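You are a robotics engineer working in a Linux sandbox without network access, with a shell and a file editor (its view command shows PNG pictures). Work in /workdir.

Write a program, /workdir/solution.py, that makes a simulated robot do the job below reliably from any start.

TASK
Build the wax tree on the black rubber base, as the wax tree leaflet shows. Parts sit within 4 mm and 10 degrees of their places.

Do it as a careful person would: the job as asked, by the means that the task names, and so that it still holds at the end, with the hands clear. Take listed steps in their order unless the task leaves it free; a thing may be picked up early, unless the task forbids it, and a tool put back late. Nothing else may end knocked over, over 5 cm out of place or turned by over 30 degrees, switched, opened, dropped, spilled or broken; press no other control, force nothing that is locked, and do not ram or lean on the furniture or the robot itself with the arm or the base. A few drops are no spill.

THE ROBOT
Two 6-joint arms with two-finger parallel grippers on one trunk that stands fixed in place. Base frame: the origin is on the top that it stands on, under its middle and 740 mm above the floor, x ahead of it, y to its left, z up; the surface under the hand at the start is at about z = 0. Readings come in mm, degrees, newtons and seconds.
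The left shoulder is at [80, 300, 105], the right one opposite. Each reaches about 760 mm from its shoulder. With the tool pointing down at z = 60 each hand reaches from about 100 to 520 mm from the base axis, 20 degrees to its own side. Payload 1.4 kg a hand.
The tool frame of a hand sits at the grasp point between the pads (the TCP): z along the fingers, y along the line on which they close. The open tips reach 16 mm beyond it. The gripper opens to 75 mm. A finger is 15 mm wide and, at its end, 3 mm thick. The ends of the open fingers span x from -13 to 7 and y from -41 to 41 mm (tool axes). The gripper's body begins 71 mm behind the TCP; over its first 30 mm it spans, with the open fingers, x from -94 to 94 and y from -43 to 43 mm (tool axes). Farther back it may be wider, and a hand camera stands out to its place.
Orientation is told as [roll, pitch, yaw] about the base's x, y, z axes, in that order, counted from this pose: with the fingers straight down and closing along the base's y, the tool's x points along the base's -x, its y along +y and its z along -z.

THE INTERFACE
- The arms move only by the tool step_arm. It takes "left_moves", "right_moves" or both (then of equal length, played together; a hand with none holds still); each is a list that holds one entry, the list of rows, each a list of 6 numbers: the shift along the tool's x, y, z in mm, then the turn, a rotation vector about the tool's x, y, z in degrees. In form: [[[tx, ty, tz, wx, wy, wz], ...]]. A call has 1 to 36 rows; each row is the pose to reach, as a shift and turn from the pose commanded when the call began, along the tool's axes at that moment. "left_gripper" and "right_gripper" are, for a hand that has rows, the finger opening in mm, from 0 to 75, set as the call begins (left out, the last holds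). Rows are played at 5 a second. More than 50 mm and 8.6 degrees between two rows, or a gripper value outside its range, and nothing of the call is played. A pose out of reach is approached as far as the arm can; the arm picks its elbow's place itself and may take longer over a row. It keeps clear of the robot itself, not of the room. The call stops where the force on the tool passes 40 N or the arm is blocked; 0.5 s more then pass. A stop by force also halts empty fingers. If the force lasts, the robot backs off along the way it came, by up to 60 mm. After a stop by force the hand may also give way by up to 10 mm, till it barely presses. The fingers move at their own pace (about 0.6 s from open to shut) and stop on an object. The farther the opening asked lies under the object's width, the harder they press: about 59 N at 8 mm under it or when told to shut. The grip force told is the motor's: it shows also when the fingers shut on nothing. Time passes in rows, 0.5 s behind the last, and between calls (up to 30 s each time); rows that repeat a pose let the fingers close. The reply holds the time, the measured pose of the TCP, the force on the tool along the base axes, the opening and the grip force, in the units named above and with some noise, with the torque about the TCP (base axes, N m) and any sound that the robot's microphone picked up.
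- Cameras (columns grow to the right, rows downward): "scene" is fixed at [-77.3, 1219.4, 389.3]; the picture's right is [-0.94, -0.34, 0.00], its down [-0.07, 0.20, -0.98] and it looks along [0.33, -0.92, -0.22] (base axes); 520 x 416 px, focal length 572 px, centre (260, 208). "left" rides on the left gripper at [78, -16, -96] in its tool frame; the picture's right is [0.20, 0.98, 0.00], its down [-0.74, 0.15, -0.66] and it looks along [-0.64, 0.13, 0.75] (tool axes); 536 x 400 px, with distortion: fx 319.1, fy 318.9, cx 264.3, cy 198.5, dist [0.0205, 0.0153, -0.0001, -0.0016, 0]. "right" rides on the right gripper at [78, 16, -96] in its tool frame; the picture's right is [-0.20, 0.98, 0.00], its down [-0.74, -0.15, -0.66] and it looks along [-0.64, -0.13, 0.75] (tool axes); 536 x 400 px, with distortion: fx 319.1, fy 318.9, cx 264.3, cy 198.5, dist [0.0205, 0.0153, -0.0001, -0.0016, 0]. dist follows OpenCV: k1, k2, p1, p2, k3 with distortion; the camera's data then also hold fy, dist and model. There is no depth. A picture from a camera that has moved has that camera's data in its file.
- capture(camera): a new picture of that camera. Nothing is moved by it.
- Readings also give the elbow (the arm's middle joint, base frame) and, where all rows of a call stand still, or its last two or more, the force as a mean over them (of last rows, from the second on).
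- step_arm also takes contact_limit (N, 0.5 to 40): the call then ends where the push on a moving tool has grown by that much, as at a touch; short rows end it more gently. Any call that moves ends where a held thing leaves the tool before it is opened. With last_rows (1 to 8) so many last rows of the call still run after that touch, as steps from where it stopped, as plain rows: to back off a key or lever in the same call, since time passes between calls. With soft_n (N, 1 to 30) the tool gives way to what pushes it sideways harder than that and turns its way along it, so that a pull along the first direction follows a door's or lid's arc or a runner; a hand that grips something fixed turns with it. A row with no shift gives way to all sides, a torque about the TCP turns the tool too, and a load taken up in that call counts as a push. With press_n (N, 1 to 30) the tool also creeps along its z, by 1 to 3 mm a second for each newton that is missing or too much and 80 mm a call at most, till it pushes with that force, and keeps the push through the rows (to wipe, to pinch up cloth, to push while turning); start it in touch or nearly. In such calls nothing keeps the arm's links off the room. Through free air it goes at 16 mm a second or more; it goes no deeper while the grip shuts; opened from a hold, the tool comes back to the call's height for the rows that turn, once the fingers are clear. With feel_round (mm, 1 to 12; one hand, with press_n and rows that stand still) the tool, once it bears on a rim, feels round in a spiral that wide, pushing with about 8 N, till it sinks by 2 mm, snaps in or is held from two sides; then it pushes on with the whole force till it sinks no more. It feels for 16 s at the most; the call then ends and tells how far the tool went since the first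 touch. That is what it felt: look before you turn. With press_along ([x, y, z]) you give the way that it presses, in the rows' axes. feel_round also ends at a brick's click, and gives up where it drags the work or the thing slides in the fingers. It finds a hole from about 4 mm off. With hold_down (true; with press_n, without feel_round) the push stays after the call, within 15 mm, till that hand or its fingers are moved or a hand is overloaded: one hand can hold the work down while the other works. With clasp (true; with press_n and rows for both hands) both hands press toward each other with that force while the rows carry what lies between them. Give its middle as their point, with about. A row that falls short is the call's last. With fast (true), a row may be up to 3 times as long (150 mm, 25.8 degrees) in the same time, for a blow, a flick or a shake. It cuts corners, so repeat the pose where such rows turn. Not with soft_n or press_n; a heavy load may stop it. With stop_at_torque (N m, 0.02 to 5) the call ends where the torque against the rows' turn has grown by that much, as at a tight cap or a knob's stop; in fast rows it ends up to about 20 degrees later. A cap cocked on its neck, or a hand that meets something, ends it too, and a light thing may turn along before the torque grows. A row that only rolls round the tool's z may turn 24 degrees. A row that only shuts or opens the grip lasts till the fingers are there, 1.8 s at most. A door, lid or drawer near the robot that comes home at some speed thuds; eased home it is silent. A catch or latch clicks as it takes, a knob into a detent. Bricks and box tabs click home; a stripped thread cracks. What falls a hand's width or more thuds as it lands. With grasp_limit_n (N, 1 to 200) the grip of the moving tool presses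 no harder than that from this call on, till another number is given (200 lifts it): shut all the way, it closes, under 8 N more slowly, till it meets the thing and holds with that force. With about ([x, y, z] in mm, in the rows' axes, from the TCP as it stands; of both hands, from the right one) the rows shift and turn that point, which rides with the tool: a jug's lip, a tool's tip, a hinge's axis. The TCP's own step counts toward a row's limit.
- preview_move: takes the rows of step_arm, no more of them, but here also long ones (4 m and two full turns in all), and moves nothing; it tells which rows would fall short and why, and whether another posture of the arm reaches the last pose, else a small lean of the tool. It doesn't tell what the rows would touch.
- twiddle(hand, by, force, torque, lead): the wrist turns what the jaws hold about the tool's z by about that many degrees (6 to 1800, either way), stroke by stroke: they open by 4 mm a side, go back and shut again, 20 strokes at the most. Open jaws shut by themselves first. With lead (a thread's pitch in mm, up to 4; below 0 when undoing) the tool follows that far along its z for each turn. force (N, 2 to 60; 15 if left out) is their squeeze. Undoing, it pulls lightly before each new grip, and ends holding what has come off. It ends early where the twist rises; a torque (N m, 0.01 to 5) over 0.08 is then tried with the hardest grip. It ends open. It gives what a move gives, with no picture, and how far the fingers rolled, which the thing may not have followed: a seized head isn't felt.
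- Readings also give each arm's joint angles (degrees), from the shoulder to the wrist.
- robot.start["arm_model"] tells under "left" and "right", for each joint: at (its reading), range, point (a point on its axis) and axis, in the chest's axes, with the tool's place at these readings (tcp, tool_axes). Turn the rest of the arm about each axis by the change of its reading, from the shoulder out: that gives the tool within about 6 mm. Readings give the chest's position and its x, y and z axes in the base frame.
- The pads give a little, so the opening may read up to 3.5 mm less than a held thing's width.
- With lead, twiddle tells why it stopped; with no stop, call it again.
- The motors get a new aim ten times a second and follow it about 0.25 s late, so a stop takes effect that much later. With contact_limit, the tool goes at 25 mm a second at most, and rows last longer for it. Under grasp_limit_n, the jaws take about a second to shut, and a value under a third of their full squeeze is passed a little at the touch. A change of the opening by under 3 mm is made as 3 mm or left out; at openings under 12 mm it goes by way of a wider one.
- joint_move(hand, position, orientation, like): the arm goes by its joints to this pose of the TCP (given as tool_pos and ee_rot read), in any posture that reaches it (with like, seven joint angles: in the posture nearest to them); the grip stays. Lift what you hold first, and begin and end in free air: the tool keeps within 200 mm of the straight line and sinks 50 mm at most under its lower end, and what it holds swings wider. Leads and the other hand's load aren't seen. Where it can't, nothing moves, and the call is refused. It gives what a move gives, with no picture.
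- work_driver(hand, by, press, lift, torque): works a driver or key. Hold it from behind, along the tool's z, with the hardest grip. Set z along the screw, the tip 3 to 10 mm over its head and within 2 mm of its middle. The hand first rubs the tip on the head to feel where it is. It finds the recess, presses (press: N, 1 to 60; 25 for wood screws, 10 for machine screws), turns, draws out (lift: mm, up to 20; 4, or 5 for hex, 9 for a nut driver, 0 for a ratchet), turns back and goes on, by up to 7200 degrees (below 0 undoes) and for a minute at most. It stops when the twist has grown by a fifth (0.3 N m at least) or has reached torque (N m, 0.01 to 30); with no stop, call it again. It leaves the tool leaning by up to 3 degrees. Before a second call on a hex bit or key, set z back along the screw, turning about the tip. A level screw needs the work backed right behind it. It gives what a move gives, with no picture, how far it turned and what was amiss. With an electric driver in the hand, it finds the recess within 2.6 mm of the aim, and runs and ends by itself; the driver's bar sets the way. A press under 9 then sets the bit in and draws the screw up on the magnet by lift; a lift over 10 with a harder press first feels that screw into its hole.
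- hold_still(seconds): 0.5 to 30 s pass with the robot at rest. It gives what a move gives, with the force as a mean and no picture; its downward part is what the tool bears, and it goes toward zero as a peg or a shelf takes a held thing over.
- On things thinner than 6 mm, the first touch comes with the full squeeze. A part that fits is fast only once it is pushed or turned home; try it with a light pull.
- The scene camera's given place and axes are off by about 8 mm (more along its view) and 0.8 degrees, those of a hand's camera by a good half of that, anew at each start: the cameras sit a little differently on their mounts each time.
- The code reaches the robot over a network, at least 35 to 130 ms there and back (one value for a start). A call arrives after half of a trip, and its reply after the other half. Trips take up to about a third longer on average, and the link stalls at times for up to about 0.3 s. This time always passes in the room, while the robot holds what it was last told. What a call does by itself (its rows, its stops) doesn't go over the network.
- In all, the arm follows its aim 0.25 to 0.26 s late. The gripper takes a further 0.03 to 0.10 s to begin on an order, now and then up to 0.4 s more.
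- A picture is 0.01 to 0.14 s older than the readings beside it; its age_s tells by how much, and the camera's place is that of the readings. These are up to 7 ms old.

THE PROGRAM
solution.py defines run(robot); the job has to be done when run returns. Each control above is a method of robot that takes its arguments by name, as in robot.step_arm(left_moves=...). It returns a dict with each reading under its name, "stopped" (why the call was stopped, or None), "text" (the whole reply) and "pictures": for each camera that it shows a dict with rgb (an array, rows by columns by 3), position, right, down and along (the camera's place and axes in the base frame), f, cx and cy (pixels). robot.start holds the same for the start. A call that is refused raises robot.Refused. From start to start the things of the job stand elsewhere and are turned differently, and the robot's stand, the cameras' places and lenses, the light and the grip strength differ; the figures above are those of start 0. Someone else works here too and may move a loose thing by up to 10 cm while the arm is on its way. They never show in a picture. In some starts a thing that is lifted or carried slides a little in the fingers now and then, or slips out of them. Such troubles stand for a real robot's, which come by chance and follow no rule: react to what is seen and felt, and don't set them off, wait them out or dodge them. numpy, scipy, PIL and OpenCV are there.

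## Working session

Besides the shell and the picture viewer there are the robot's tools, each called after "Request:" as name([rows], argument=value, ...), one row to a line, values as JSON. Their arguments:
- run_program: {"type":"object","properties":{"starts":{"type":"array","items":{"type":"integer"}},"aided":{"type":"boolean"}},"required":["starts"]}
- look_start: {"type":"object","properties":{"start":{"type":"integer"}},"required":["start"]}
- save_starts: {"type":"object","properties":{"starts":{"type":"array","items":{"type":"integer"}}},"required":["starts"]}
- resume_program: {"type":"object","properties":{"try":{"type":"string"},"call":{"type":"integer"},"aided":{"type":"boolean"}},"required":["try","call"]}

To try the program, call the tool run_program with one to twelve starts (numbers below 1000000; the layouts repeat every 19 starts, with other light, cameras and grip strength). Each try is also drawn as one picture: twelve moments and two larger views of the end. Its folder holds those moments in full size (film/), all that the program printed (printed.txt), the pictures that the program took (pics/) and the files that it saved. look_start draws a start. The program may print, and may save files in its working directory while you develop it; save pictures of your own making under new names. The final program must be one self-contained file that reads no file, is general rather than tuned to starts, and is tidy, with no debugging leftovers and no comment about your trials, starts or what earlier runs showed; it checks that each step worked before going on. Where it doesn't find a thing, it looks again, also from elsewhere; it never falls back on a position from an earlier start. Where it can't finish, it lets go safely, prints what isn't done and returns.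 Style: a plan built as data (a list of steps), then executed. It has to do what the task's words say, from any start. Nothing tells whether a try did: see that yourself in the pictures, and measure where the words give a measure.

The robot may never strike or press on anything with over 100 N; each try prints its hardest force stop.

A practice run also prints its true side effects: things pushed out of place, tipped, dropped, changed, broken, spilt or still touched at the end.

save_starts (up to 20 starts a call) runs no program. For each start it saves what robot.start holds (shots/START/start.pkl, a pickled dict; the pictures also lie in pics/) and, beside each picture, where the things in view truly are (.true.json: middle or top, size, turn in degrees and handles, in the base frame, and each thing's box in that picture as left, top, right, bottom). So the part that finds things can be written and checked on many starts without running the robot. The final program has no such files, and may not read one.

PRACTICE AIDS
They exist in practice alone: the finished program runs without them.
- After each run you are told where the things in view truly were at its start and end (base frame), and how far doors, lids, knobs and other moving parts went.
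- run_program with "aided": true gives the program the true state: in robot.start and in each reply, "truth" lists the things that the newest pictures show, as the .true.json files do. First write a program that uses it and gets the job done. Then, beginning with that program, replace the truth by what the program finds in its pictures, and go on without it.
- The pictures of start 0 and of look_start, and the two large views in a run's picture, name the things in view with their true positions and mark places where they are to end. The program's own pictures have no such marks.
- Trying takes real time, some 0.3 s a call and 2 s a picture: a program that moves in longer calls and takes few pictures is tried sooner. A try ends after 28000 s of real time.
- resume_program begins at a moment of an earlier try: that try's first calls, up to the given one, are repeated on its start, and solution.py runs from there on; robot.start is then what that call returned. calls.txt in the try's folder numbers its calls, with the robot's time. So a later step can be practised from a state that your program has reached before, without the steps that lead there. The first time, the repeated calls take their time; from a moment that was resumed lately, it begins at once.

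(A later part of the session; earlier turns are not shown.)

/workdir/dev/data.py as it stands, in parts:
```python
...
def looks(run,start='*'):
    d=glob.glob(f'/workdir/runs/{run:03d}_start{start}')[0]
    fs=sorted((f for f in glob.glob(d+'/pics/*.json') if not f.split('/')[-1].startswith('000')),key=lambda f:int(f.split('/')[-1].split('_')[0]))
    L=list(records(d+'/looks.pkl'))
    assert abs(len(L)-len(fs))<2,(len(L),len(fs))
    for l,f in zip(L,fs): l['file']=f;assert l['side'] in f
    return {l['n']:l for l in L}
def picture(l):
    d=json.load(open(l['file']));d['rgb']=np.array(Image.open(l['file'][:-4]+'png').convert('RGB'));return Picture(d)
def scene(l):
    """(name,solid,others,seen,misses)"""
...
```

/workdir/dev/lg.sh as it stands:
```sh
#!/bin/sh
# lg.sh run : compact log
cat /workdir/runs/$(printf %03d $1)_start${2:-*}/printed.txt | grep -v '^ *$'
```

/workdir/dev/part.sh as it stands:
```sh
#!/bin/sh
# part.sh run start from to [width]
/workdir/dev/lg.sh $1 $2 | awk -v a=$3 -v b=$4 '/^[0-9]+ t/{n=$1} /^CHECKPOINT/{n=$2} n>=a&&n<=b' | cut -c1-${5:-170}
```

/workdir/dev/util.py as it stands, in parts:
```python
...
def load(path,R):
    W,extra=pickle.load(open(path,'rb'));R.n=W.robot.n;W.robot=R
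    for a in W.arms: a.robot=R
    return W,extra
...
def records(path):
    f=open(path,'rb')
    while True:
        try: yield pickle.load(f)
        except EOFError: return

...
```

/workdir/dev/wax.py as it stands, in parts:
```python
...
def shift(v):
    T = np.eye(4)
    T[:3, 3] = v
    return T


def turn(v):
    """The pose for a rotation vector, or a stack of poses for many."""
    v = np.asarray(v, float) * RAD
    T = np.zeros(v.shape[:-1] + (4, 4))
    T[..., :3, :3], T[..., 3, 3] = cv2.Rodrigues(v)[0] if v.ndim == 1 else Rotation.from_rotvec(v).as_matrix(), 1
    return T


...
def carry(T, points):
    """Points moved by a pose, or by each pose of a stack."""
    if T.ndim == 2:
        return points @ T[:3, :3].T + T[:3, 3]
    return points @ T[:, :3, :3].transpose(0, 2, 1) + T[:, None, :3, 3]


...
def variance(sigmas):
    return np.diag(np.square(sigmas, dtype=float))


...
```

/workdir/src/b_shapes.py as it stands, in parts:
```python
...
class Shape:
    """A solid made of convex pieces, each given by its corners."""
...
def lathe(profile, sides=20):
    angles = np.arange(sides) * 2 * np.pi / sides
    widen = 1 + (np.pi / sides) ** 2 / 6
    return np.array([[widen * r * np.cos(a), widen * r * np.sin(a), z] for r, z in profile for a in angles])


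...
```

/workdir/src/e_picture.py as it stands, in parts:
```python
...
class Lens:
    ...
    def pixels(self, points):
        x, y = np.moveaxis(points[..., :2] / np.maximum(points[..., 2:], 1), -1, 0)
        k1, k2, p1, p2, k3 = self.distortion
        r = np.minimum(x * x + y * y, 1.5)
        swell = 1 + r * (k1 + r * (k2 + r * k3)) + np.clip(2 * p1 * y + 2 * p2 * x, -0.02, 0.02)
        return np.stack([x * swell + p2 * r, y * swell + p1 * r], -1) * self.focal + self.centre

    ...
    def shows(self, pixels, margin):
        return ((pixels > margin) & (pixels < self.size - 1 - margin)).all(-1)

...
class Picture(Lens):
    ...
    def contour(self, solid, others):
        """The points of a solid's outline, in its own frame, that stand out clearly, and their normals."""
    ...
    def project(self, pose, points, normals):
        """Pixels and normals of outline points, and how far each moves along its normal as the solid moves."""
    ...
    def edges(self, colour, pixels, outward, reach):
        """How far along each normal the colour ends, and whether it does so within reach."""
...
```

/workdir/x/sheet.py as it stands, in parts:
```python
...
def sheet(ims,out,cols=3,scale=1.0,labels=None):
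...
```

```bash
cd /workdir && sh dev/part.sh 20 10 0 45 230 | head -120
```

```text
2 t0.8 look l 0.97/131/4
4 t2.3 look r 0.95/129/2 0.87/61/18 0.87/38/14 NEW ['crescent(416.3,-433.7,5.0 y120 l0.1 e1 m0)', 'ring(426.1,-193.6,5.0 y88 l0.1 e1 m0)']
   !! 5 ["left joints allow a turn about the tool's z of: [100.0, -150.0]"]
      glide left [-2.  8. 96. 81.  2. 20.] err [-0.01  0.13 -0.31  0.17 -0.25 -0.58] [310. 310. 127.] F [ 0.1 -0.3 -0.1]
6 t5.6 look l 0.92/131/1 0.96/26/1 1.00/26/0 NEW ['drop(293.5,185.1,5.0 y81 l0.0 e1 m0)', 'drop(338.7,176.9,5.0 y80 l0.0 e1 m0)']
      glide left [ -7.  -4. 108.  80.   0.   0.] err [ 0.25  0.15 -0.5  -0.18  0.11  0.59] [261. 278. 129.] F [ 0.3  1.1 -0.3]
8 t8.4 look l 0.96/130/1 dr1.00/28/1 0.86/118/1 NEW ['wheel(222.6,314.0,0.0 y15 l0.0 e1 m0)']
      glide left [-27.  -5. 109.  80.  -2. -19.] err [ 0.12 -0.39  0.03  0.04  0.24  0.44] [228. 193. 129.] F [-1.5  1.3 -1.2]
10 t11.2 look l dr1.00/29/1 wh0.88/146/0 dr1.00/28/1 0.99/121/0 0.90/98/0 1.00/24/2 0.96/24/1 NEW ['wheel(310.3,29.9,0.0 y62 l0.0 e1 m0)', 'wheel(187.6,153.1,0.0 y2 l0.0 e1 m0)', 'drop(431.5,159.0,5.0 y56 l0.0 e1 m0)', 'drop(385.7
      glide left [-42.   5.  99.  79.   3.  41.] err [ 0.05  0.01  0.09 -0.04 -0.27 -0.51] [274. 157. 126.] F [0.  0.3 1.5]
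12 t16.3 look l dr1.00/27/2 dr1.00/27/1 wh0.91/128/1 wh0.98/127/0 dr1.00/29/1 dr0.93/27/8 1.00/44/0 0.96/24/2 NEW ['star(275.9,-50.7,-0.0 y68 l0.0 e1 m0)', 'drop(477.0,151.9,5.0 y60 l0.1 e1 m0)']
      glide left [-53.   9.  81.  79.   0.   0.] err [-0.08  0.03  0.1  -0.13  0.19  0.31] [248.  45. 178.] F [ 0.1  1.1 -0.9]
14 t19.6 look l wh0.98/133/1 st1.00/50/1 1.00/75/0 1.00/31/2 1.00/24/1 0.87/23/0 NEW ['base(435.7,-12.2,-0.0 y0 l0.0 e1 m0)', 'crescent(265.6,-168.1,5.0 y94 l0.0 e1 m0)', 'crescent(358.3,-163.1,5.0 y93 l0.0 e1 m0)', 'ring(268.4,-2
      glide left [-59.  22.  77.  75.   7. -48.] err [ 0.23  0.21 -0.31  0.37 -0.26  0.37] [245. -29. 127.] F [ 0.8 -0.8 -0.1]
16 t23.4 look l wh0.95/139/1 st0.99/69/1 dr0.91/23/1 dr0.90/21/13 ba1.00/89/1 cr1.00/39/0 cr0.97/33/0 0.97/38/0 0.96/52/1 0.96/56/1 NEW ['crescent(311.9,-164.9,5.0 y93 l0.0 e1 m0)', 'ring(314.7,-215.4,5.0 y93 l0.1 e1 m0)', 'ring(3
      glide left [  0. -28. 110.  84.   0.   0.] err [-0.08 -0.29  0.42  0.1   0.1  -0.03] [212. 298. 189.] F [-0.8  0.2  0.1]
   !! 18 ["right joints allow a turn about the tool's z of: [120.0, -120.0]"]
      glide right [20.  9. 95. 81.  0.  0.] err [ 0.2  -0.04  0.13  0.81  0.33  0.31] [ 284. -206.  114.] F [ 0.   0.6 -0.1]
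19 t31.9 look r 0.91/128/0 cr0.62/37/20 stMISS 0.89/46/45 ri0.89/46/23 riMISS 0.97/36/40 cr0.97/36/12 1.00/52/91 1.00/52/35 ri1.00/52/20 riMISS 0.87/47/9 0.97/38/4 0.86/70/8 0.98/64/13 NEW ['crescent(220.4,-167.9,5.0 y93 l0.1 e1 m
      glide right [35. 18. 83. 82.  3. 43.] err [ 0.32  0.25 -0.23 -0.55 -0.4  -0.28] [ 269. -108.  129.] F [ 1.1 -0.1  0.5]
21 t36.3 look r whMISS cr0.98/43/11 cr0.97/38/24 stMISS cr0.98/53/14 ri0.97/39/9 ri1.00/37/23 0.97/37/31 cr0.97/37/3 ri0.94/16/13 cr0.95/41/16 0.77/78/31 0.96/47/6 NEW ['wheel(271.1,32.5,0.0 y63 l0.2 e1 m0)', 'star(234.7,-51.4,0.0
      glide right [59.  8. 94. 69. -4. 24.] err [-0.28  0.44 -0.19  0.11  0.59 -0.07] [198. -56. 128.] F [0.4 0.6 0.3]
23 t40.8 look r 0.79/128/1 whMISS 1.00/59/351 1.00/59/174 ba1.00/59/70 cr1.00/32/22 cr0.98/42/13 cr1.00/36/1 cr1.00/31/3 0.80/20/87 dr0.80/20/13 whMISS wh0.96/138/15 st1.00/66/6 cr1.00/45/2 LOST ['wheel(315.8,30.8,-0.0 y63 l0.1 e4
      glide left [-13. -18. 120.  83.   1.  17.] err [-0.01  0.11  0.08  0.06 -0.17 -0.3 ] [199. 282. 127.] F [-0.7 -0.3 -0.4]
25 t45.0 look l wh0.96/157/2 dr0.96/27/1 dr0.96/25/1 0.91/22/38 dr0.91/22/7 wh0.97/144/1
      glide right [ 65.   5.  99.  79.  -3. -41.] err [-0.13 -0.1   0.25 -0.08  0.2   0.26] [ 183. -107.  130.] F [0.3 0.5 1. ]
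27 t50.1 look r wh1.00/22/9 ba1.00/47/3 st1.00/42/4
      glide left [-28.  22.  77.  72.   4. -24.] err [ 0.04  0.11  0.11 -0.02 -0.15  0.13] [395. 122. 128.] F [ 0.8 -1.3  0.8]
29 t54.3 look l dr1.00/30/4 dr0.87/31/11 dr0.80/30/6
      glide left [  0. -28. 110.  84.   0.   0.] err [-0.31  0.04  0.06  0.08  0.39 -0.4 ] [216. 297. 191.] F [ 0.6 -1.4 -0.4]
      glide right [35. 22. 77. 75. -7. 48.] err [-0.09 -0.12  0.35 -0.23  0.16 -0.36] [328. -91. 126.] F [-1.4 -0.9 -0.7]
32 t65.0 look r ba1.00/106/4 cr1.00/30/1 cr1.00/44/2 ri0.95/43/16 cr1.00/41/3 ri1.00/38/6 cr0.98/42/1 ri1.00/44/10
      glide right [ 56. -16. 105.  81.   0.   0.] err [ 0.09 -0.2   0.12 -0.01 -0.31  0.3 ] [ 146. -162.  177.] F [ 0.2 -0.3 -0.7]
34 t70.0 look r wh0.95/94/1 ri1.00/66/5 cr1.00/37/2 st1.00/45/1 ri1.00/61/14 cr0.98/41/4 ri1.00/56/1 cr0.97/40/1 ri1.00/57/2 cr0.97/36/1 cr1.00/31/1 1.00/38/0 NEW ['button(99.0,-66.8,-0.0 y-0 l0.0 e1 m0)']
      glide right [ 48.  -5. 108.  68.   4. -24.] err [ 0.3   0.15  0.07  0.33 -0.45  0.56] [ 208. -134.  127.] F [0.4 0.8 0.3]
36 t73.2 look r wh0.90/119/2 cr1.00/54/6 ba1.00/47/5 ri1.00/16/10 st0.96/70/3 cr0.98/52/4 ri0.96/49/2 cr1.00/48/1 cr1.00/43/2 cr1.00/33/2 bu0.98/47/1
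      glide right [ 67. -18. 120.  83.   1.  17.] err [ 0.57 -0.11 -0.16  0.12  0.25  0.24] [  78. -188.  129.] F [ 0.4 -0.1 -0.9]
38 t76.7 look r bu1.00/19/1 ri1.00/49/2 st1.00/29/3 ri0.96/47/2 ri0.81/27/1 ri0.82/28/2
      glide right [39. 20. 81. 54.  0.  0.] err [ 0.05 -0.34  0.28 -0.22  0.12 -0.08] [366. -42. 125.] F [0.9 0.2 0.7]
40 t81.8 look r ba0.94/97/1 0.95/21/43 dr0.95/21/7 0.95/22/53 dr0.95/22/8
      glide right [ 73.   9.  81.  80.   4. -24.] err [-0.31  0.22 -0.81  0.17 -0.09 -0.12] [142. -21. 179.] F [-0.3  1.1  0.3]
42 t86.7 look r wh0.93/113/3 ba1.00/23/3 dr0.89/18/6 dr0.88/17/2 0.89/89/0 NEW ['wheel(145.8,152.9,0.0 y3 l0.0 e1 m0)']
      glide left [-29. -17. 119.  83.   0.   0.] err [-0.13 -0.01  0.22  0.12  0.1   1.  ] [183. 231. 126.] F [ 0.3 -0.1 -0.7]
44 t90.3 look l wh0.97/112/1 wh0.89/143/1 dr0.96/27/1 1.00/21/44 dr1.00/21/6 0.95/19/36 dr0.95/19/6 whMISS LOST ['wheel(145.4,152.9,0.0 y3 l0.0 e1 m1)']
      glide left [  0. -28. 110.  84.   0.   0.] err [-0.11  0.03 -0.19  0.28  0.39 -1.09] [216. 298. 192.] F [-0.4 -0.1  0.4]
      glide right [-1. 39. 51. 81. -4. 24.] err [-0.08 -0.5   0.43 -0.26  0.11 -0.24] [ 458. -303.  128.] F [-2.4 -0.3 -1.3]
```

```bash
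cd /workdir && cat > /tmp/lf.py <<'E'
import json,glob,numpy as np
for s in range(19):
    T={}
    for f in glob.glob(f'shots/{s}/**/*.true.json',recursive=True):
        d=json.load(open(f))
        d=d if isinstance(d,list) else d.get('things',d)
        for t in d: T[t['name']]=t
    if s==0: print(list(T));print([t for n,t in T.items() if 'leaflet' in n])
    b=[t for n,t in T.items() if 'base' in n]
    print(s,'base',b and b[0]['centre'],[(n,t.get('centre'),t.get('size'),t.get('turned')) for n,t in T.items() if 'leaflet' in n or 'rack' in n])
E
python3 /tmp/lf.py; ls shots/12 shots/12/pics
```

```text
['rubber sprue base', 'wax sprue button', 'wax runner wheel', 'wax ring pattern', 'wax crescent pattern', 'wax drop pattern']
[]
0 base [385.0, 41.0, 13.0] []
1 base [365.0, 10.0, 13.0] []
2 base [375.0, 365.0, 13.0] []
3 base [374.0, -38.0, 13.0] [('wax tree leaflet', [599.0, -83.0, 133.0], [420.0, 193.0, 265.0], None)]
4 base [373.0, 230.0, 13.0] []
5 base [339.0, -26.0, 13.0] []
6 base [356.0, 237.0, 13.0] []
7 base [290.0, 70.0, 13.0] []
8 base [377.0, 256.0, 13.0] []
9 base [349.0, 256.0, 13.0] []
10 base [424.0, -14.0, 13.0] []
11 base [334.0, -17.0, 13.0] []
12 base [343.0, -28.0, 13.0] []
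13 base [349.0, 88.0, 13.0] []
14 base [392.0, 84.0, 13.0] []
15 base [361.0, -64.0, 13.0] []
16 base [337.0, 183.0, 13.0] []
17 base [339.0, -37.0, 13.0] []
18 base [381.0, -15.0, 13.0] []
shots/12:
pics
start.pkl

shots/12/pics:
000_left.json
000_left.png
000_left.true.json
000_right.json
000_right.png
000_right.true.json
000_scene.json
000_scene.png
000_scene.true.json
```

```bash
cd /workdir && ls runs/020_start12 | grep -v '^o_\|^ck_' ; ls runs/020_start12/film; cat x/sheet.py
```

```text
calls.txt
film
film.png
looks.pkl
moves.pkl
pics
printed.txt
solution.py
00_0s.png
01_40s.png
02_98s.png
03_150s.png
04_218s.png
05_304s.png
06_470s.png
07_652s.png
08_808s.png
09_945s.png
10_1167s.png
11_1308s.png
import sys,pickle,cv2,numpy as np
def sheet(ims,out,cols=3,scale=1.0,labels=None):
    ims=[cv2.resize(i,None,fx=scale,fy=scale,interpolation=cv2.INTER_CUBIC) for i in ims]
    h=max(i.shape[0] for i in ims);w=max(i.shape[1] for i in ims)
    W=np.zeros((h*((len(ims)+cols-1)//cols),w*cols,3),np.uint8)
    for k,i in enumerate(ims):
        i=i.copy()
        cv2.putText(i,str(labels[k] if labels else k),(3,14),0,0.5,(255,255,0),1)
        W[h*(k//cols):h*(k//cols)+i.shape[0],w*(k%cols):w*(k%cols)+i.shape[1]]=i
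    cv2.imwrite(out,W[...,::-1])
```

```bash
cd /workdir && python3 - <<'E'
import sys;sys.path.insert(0,'x')
from sheet import sheet
import cv2
sheet([cv2.imread(f'shots/{s}/pics/000_scene.png')[60:330,:,::-1] for s in (0,2,3,7,9,10,12,15,16)],'v/a.png',3,1.2,[0,2,3,7,9,10,12,15,16])
E
cat shots/3/pics/000_scene.true.json | head -c 1500
```

```text
{"time_s": 0.0, "things": [{"name": "rubber sprue base", "centre": [374.0, -38.0, 13.0], "size": [110.0, 110.0, 26.0], "yaw": -166.0, "tilt": 0, "foot_top_z": [0.0, 26.0], "box": [230, 230, 265, 249]}, {"name": "wax sprue button", "centre": [156.0, -22.0, 21.0], "size": [19.0, 19.0, 41.0], "yaw": -140.0, "tilt": 0, "foot_top_z": [0.0, 41.0], "box": [294, 251, 300, 266]}, {"name": "wax runner wheel", "centre": [168.0, 272.0, 29.0], "size": [68.0, 66.0, 57.0], "yaw": -138.0, "tilt": 0, "foot_top_z": [0.0, 57.0], "box": [201, 285, 222, 307]}, {"name": "wax ring pattern", "centre": [391.0, -255.0, 24.0], "size": [21.0, 8.0, 38.0], "yaw": -82.0, "tilt": 0, "foot_top_z": [5.0, 43.0]}, {"name": "wax runner wheel", "centre": [371.0, 263.0, 29.0], "size": [68.0, 66.0, 57.0], "yaw": 75.0, "tilt": 0, "foot_top_z": [0.0, 57.0], "box": [156, 254, 181, 280]}, {"name": "wax crescent pattern", "centre": [383.0, -206.0, 20.0], "size": [22.0, 6.0, 30.0], "yaw": -82.0, "tilt": 0, "foot_top_z": [5.0, 35.0]}, {"name": "wax runner wheel", "centre": [535.0, 275.0, 29.0], "size": [68.0, 66.0, 57.0], "yaw": -109.0, "tilt": 0, "foot_top_z": [0.0, 57.0], "box": [120, 239, 144, 262]}, {"name": "wax drop pattern", "centre": [169.0, 88.0, 24.0], "size": [17.0, 6.0, 37.0], "yaw": -92.0, "tilt": 0, "foot_top_z": [5.0, 42.0], "box": [264, 262, 269, 272]}, {"name": "wax drop pattern", "centre": [215.0, 87.0, 24.0], "size": [17.0, 6.0, 37.0], "yaw": -92.0, "tilt":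 0, "foot_top_z": [5.0, 42.0], "box": [252, 257
```

View /workdir/v/a.png

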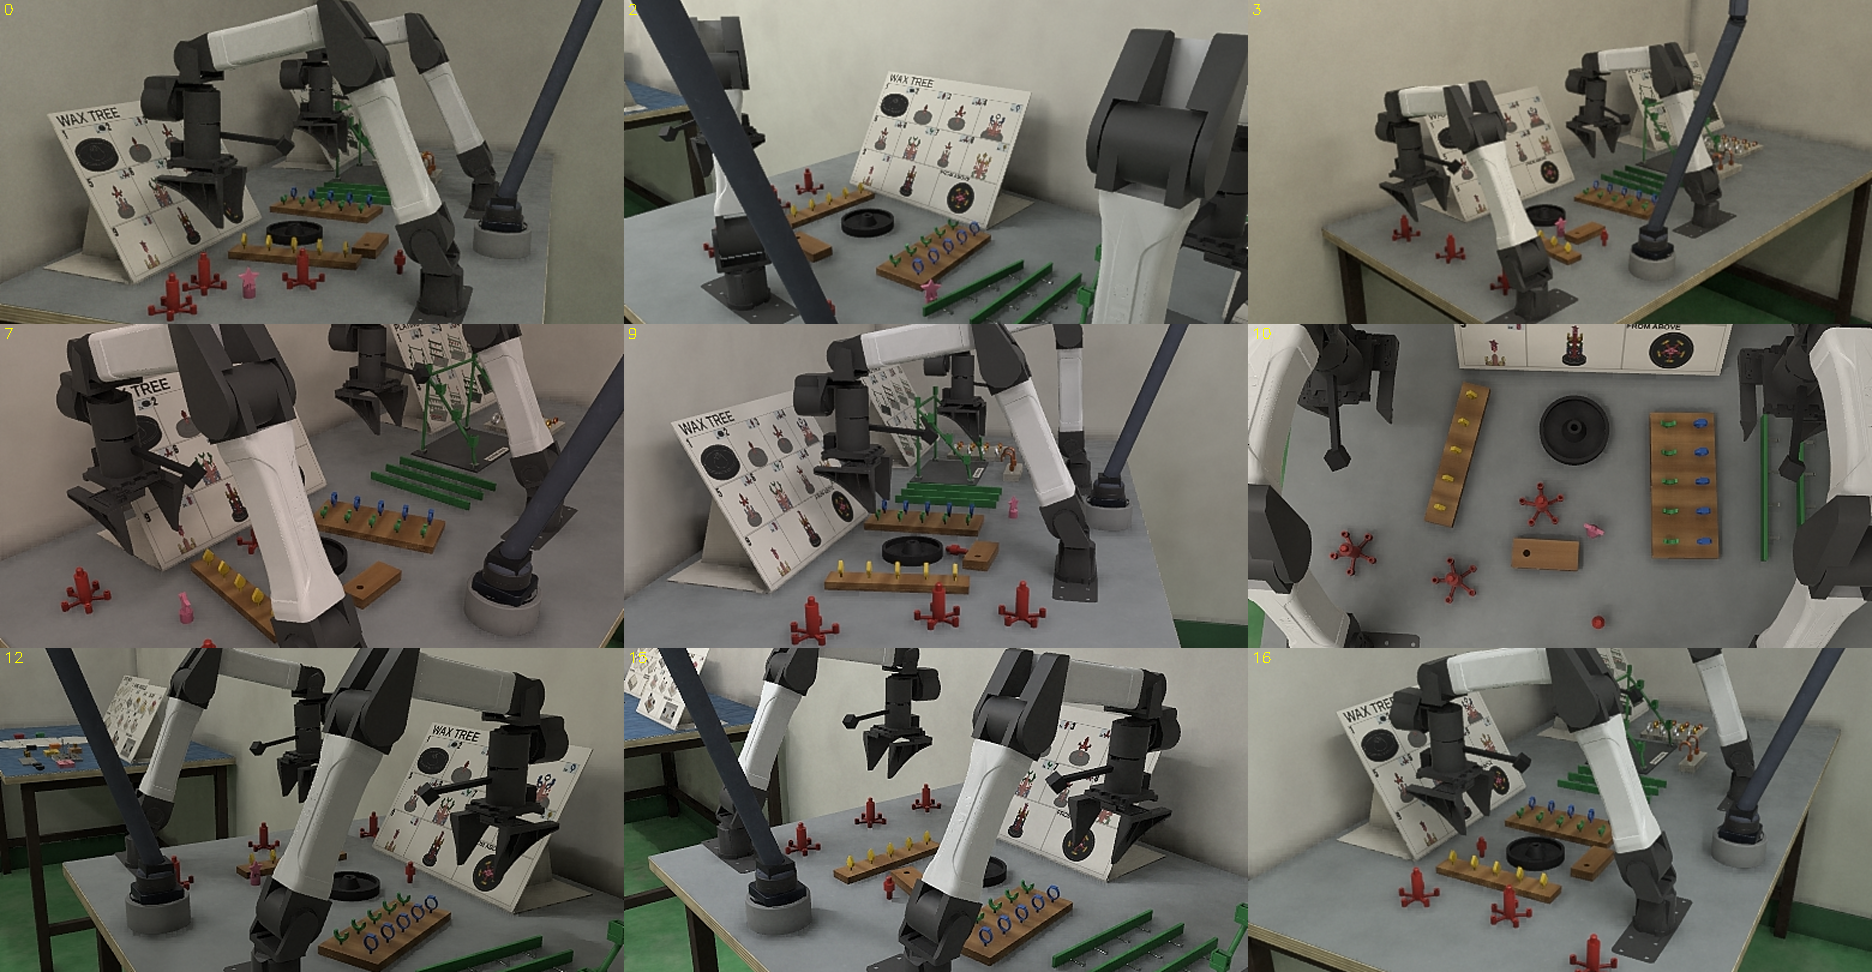

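View /workdir/runs/020_start12/film.png

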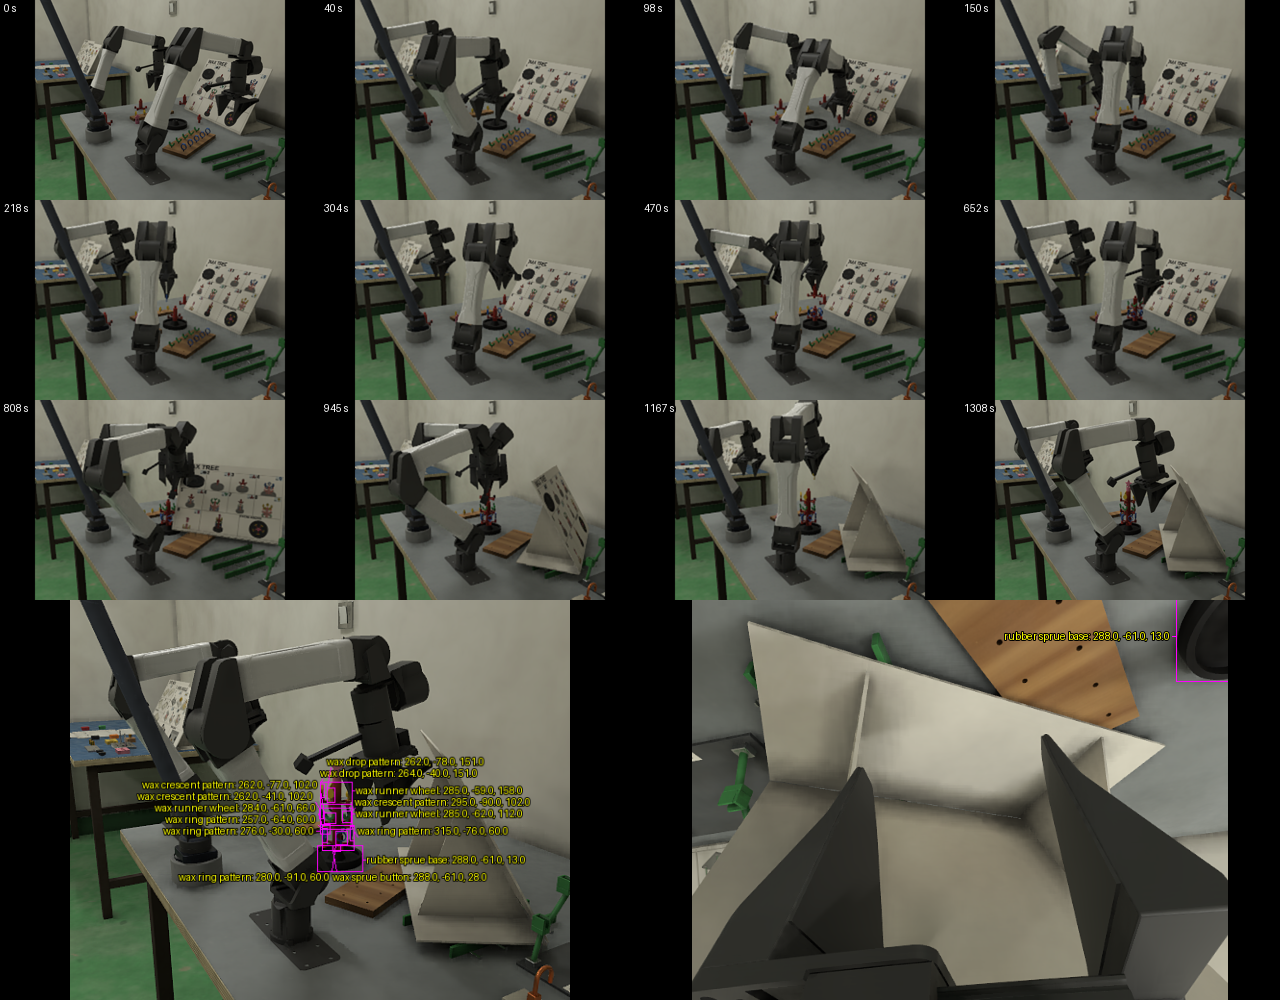

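```bash
cd /workdir/dev && cat > /tmp/lf.py <<'E'
import sys;sys.path.insert(0,'/workdir/dev')
from util import *
import glob
done={}
for d in sorted(glob.glob('/workdir/runs/0*')):
    s=int(d.split('start')[1])
    try:
        for l in records(d+'/looks.pkl'):
            for t in l.get('truth') or []:
                done.setdefault(s,{}).setdefault(t['name'],(t,d[-12:],l['n']))
    except FileNotFoundError: pass
for s,T in sorted(done.items()):
    print(s,[(n,t['centre'],t['yaw'],d,k) for n,(t,d,k) in T.items() if 'leaflet' in n or 'base' in n])
print(set(n for T in done.values() for n in T))
E
OMP_NUM_THREADS=1 python3 /tmp/lf.py; cat ../shots/3/pics/000_scene.true.json | python3 -c "
import json,sys
for t in json.load(sys.stdin)['things']:
    if 'wax' not in t['name'] or 'leaf' in t['name']: print(t)"
```

```text
9 [('rubber sprue base', [349.0, 256.0, 13.0], 74.0, 's/020_start9', 2)]
10 [('rubber sprue base', [424.0, -14.0, 13.0], 165.0, '/020_start10', 2)]
11 [('rubber sprue base', [334.0, -17.0, 13.0], 18.0, '/020_start11', 2)]
12 [('rubber sprue base', [343.0, -28.0, 13.0], -34.0, '/020_start12', 2)]
13 [('rubber sprue base', [349.0, 88.0, 13.0], -100.0, '/020_start13', 2)]
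14 [('rubber sprue base', [392.0, 84.0, 13.0], 64.0, '/020_start14', 2)]
{'wax crescent pattern', 'wax sprue button', 'wax runner wheel', 'wax star pattern', 'rubber sprue base', 'wax ring pattern', 'wax drop pattern'}
{'name': 'rubber sprue base', 'centre': [374.0, -38.0, 13.0], 'size': [110.0, 110.0, 26.0], 'yaw': -166.0, 'tilt': 0, 'foot_top_z': [0.0, 26.0], 'box': [230, 230, 265, 249]}
{'name': 'pronged bar', 'centre': [350.0, -374.0, 9.0], 'size': [231.0, 28.0, 18.0], 'yaw': 0.0, 'tilt': 0, 'foot_top_z': [0.0, 18.0], 'box': [294, 205, 344, 225]}
{'name': 'wide pattern board', 'centre': [296.0, -244.0, 7.0], 'size': [100.0, 230.0, 14.0], 'yaw': -82.0, 'tilt': 0, 'foot_top_z': [0.0, 14.0], 'box': [272, 215, 340, 244]}
{'name': 'pronged bar', 'centre': [350.0, -430.0, 9.0], 'size': [231.0, 28.0, 18.0], 'yaw': 0.0, 'tilt': 0, 'foot_top_z': [0.0, 18.0], 'box': [304, 201, 346, 218]}
{'name': 'pronged bar', 'centre': [350.0, -486.0, 9.0], 'size': [231.0, 28.0, 18.0], 'yaw': 0.0, 'tilt': 0, 'foot_top_z': [0.0, 18.0], 'box': [314, 197, 363, 216]}
{'name': 'narrow pattern board', 'centre': [260.0, 85.0, 7.0], 'size': [44.0, 230.0, 14.0], 'yaw': -92.0, 'tilt': 0, 'foot_top_z': [0.0, 14.0], 'box': [245, 257, 278, 281]}
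{'name': 'wax tree leaflet', 'centre': [599.0, -83.0, 133.0], 'size': [420.0, 193.0, 265.0], 'yaw': -88.0, 'tilt': 0, 'foot_top_z': [0.0, 265.0], 'box': [143, 132, 273, 246]}
```

```bash
cd /workdir/dev && cat > lfind.py <<'E'
from data import *
# pictures that show the leaflet's disc
ims=[];lab=[]
for run,s in (20,11),(20,13),(20,14),(20,9):
    L=looks(run,s);b=[t for t in L[2]['truth'] if 'base' in t['name']][0]['centre'];k=0;last=None
    for n,l in L.items():
        p=carry(inv(l['cam']),np.array([520,b[1]-160,41.]))
        if p[2]>100 and abs(p[0])<.6*p[2] and abs(p[1])<.45*p[2] and norm(p)<450 and (last is None or norm(l['cam'][:3,3]-last)>60):
            last=l['cam'][:3,3];k+=1
            if k<=4: ims.append(np.array(Image.open(l['file'][:-4]+'png').convert('RGB'))[::-1,::-1]);lab.append(f'{s}:{n}')
    print(s,k)
sheet(ims,'../v/a.png',4,.9,lab)
E
OMP_NUM_THREADS=1 python3 lfind.py
```

```text
11 31
13 34
14 38
9 5
```

View /workdir/v/a.png

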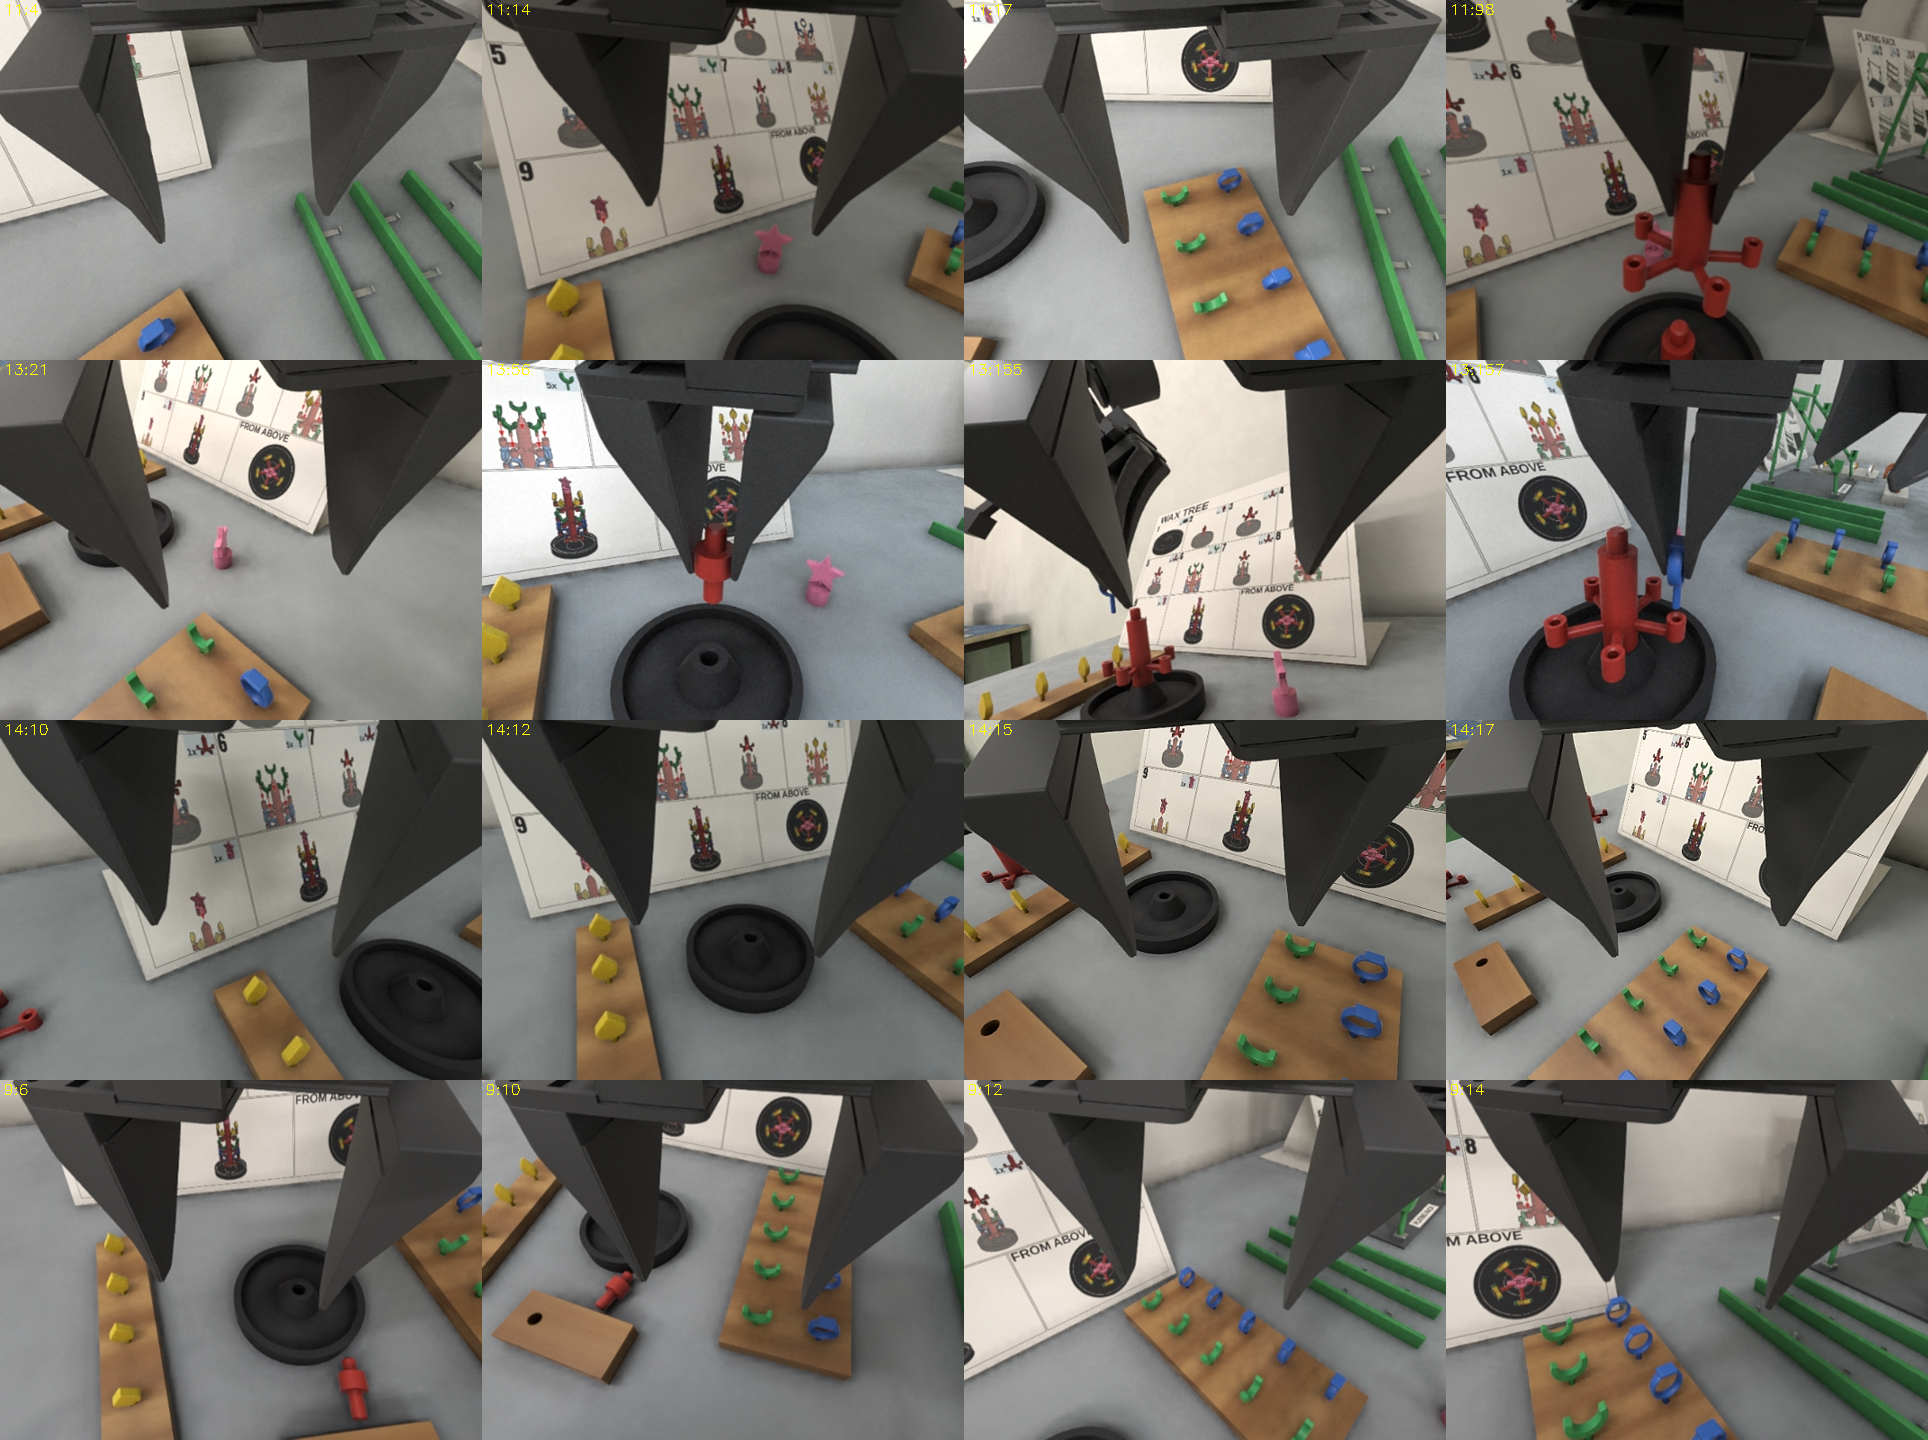

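```bash
cd /workdir/dev && cat > lfit.py <<'E'
from data import *
from scipy.optimize import least_squares
def disc(r,ry=None): return Shape([lathe([(r,0),(r,.1)],48)*[1,(ry or r)/r,1]])
def pose(p): return shift(p[:3])@turn((p[3]-90)*Z)@turn((90-p[4])*X)
ims=[]
for run,s in (20,11),(20,13),(20,14),(20,9),(20,12):
    L=looks(run,s);b=[t for t in L[2]['truth'] if 'base' in t['name']][0]['centre'];last=None;sel=[]
    for n,l in L.items():
        p=carry(inv(l['cam']),np.array([520,b[1]-160,41.]))
        if (n>100 or s==9) and (s!=12 or n<500) and p[2]>100 and abs(p[0])<.65*p[2] and abs(p[1])<.5*p[2] and norm(p)<450 and (last is None or norm(l['cam'][:3,3]-last)>30):
            last=l['cam'][:3,3];sel.append(l)
    P=[(l,picture(l),[x[1] for x in scene(l)]+[Solid('black',sh,T@shift(k*o/2*Y)) for T,o in l['tools'] for k,sh in FINGERS.items()]+[Solid('black',PALM,T) for T,o in l['tools']]) for l in sel]
    p=np.array([510,b[1]-160,41,0,28,34,34.]);c=[]
    for l,pic,o in P:
        f=pic.fit(Solid('black',disc(34),inv(l['cam'])@pose(p)),variance([25,12,12,2,2,.1]),o,True)
        if f and f.share>.7 and f.count>50: c.append((l['cam']@f.pose)[:3,3])
    p[:3]=np.median(c,0)
    for reach in 7,5,3,2,2:
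        D=[]
        for l,pic,o in P:
            so=Solid('black',disc(p[5],p[6]),inv(l['cam'])@pose(p));Q,N=pic.contour(so,o)
            if len(Q)<30: continue
            px,n,_=pic.project(so.pose,Q,N);off,f=pic.edges('black',px,n,reach)
            D.append((l,pic,Q[f]/[p[5],p[6],1],(px+n*off[:,None])[f],n[f]))
        def res(p): return np.concatenate([((pic.pixels(carry(inv(l['cam'])@pose(p),Q*[p[5],p[6],1]))-u)*n).sum(1) for l,pic,Q,u,n in D])
        r=least_squares(res,p,loss='cauchy',f_scale=reach/4);p=r.x
    print(s,b,len(D),p,np.median(np.abs(r.fun)))
    W=np.array([[-335,-46,0],[85,-46,0],[85,251,0],[-335,251,0.]])
    def vis(d): return -sum(d[1].shows(d[1].pixels(carry(inv(d[0]['cam'])@pose(p),W)),0))
    for l,pic,*_ in sorted(D,key=vis)[:2]:
        im=cv2.resize(pic.rgb.clip(0,255).astype(np.uint8),None,fx=1.5,fy=1.5)
        for a,e in zip(W,np.roll(W,1,0)):
            for u in pic.pixels(carry(inv(l['cam'])@pose(p),np.linspace(a,e,60))): cv2.circle(im,(u*1.5).astype(int),1,(255,0,255),-1)
        ims.append(im[::-1,::-1])
sheet(ims,'../v/a.png',4,.6)
E
OMP_NUM_THREADS=1 python3 lfit.py
```

```text
11 [334.0, -17.0, 13.0] 25 [ 532.64 -208.6    44.03    5.05   29.28   34.56   34.52] 0.16390855537142238
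13 [349.0, 88.0, 13.0] 63 [513.72  14.95  44.57   0.93  30.04  34.48  34.43] 0.14885926292305995
14 [392.0, 84.0, 13.0] 69 [535.94 -81.8   44.56   0.96  29.68  34.53  34.44] 0.2073553795005703
9 [349.0, 256.0, 13.0] 2 [527.4  134.68  42.83  -8.84  28.72  35.16  34.78] 0.10049597499422513
12 [343.0, -28.0, 13.0] 9 [ 547.24 -174.46   44.16    3.32   30.24   36.16   34.58] 0.27094157604121283
```

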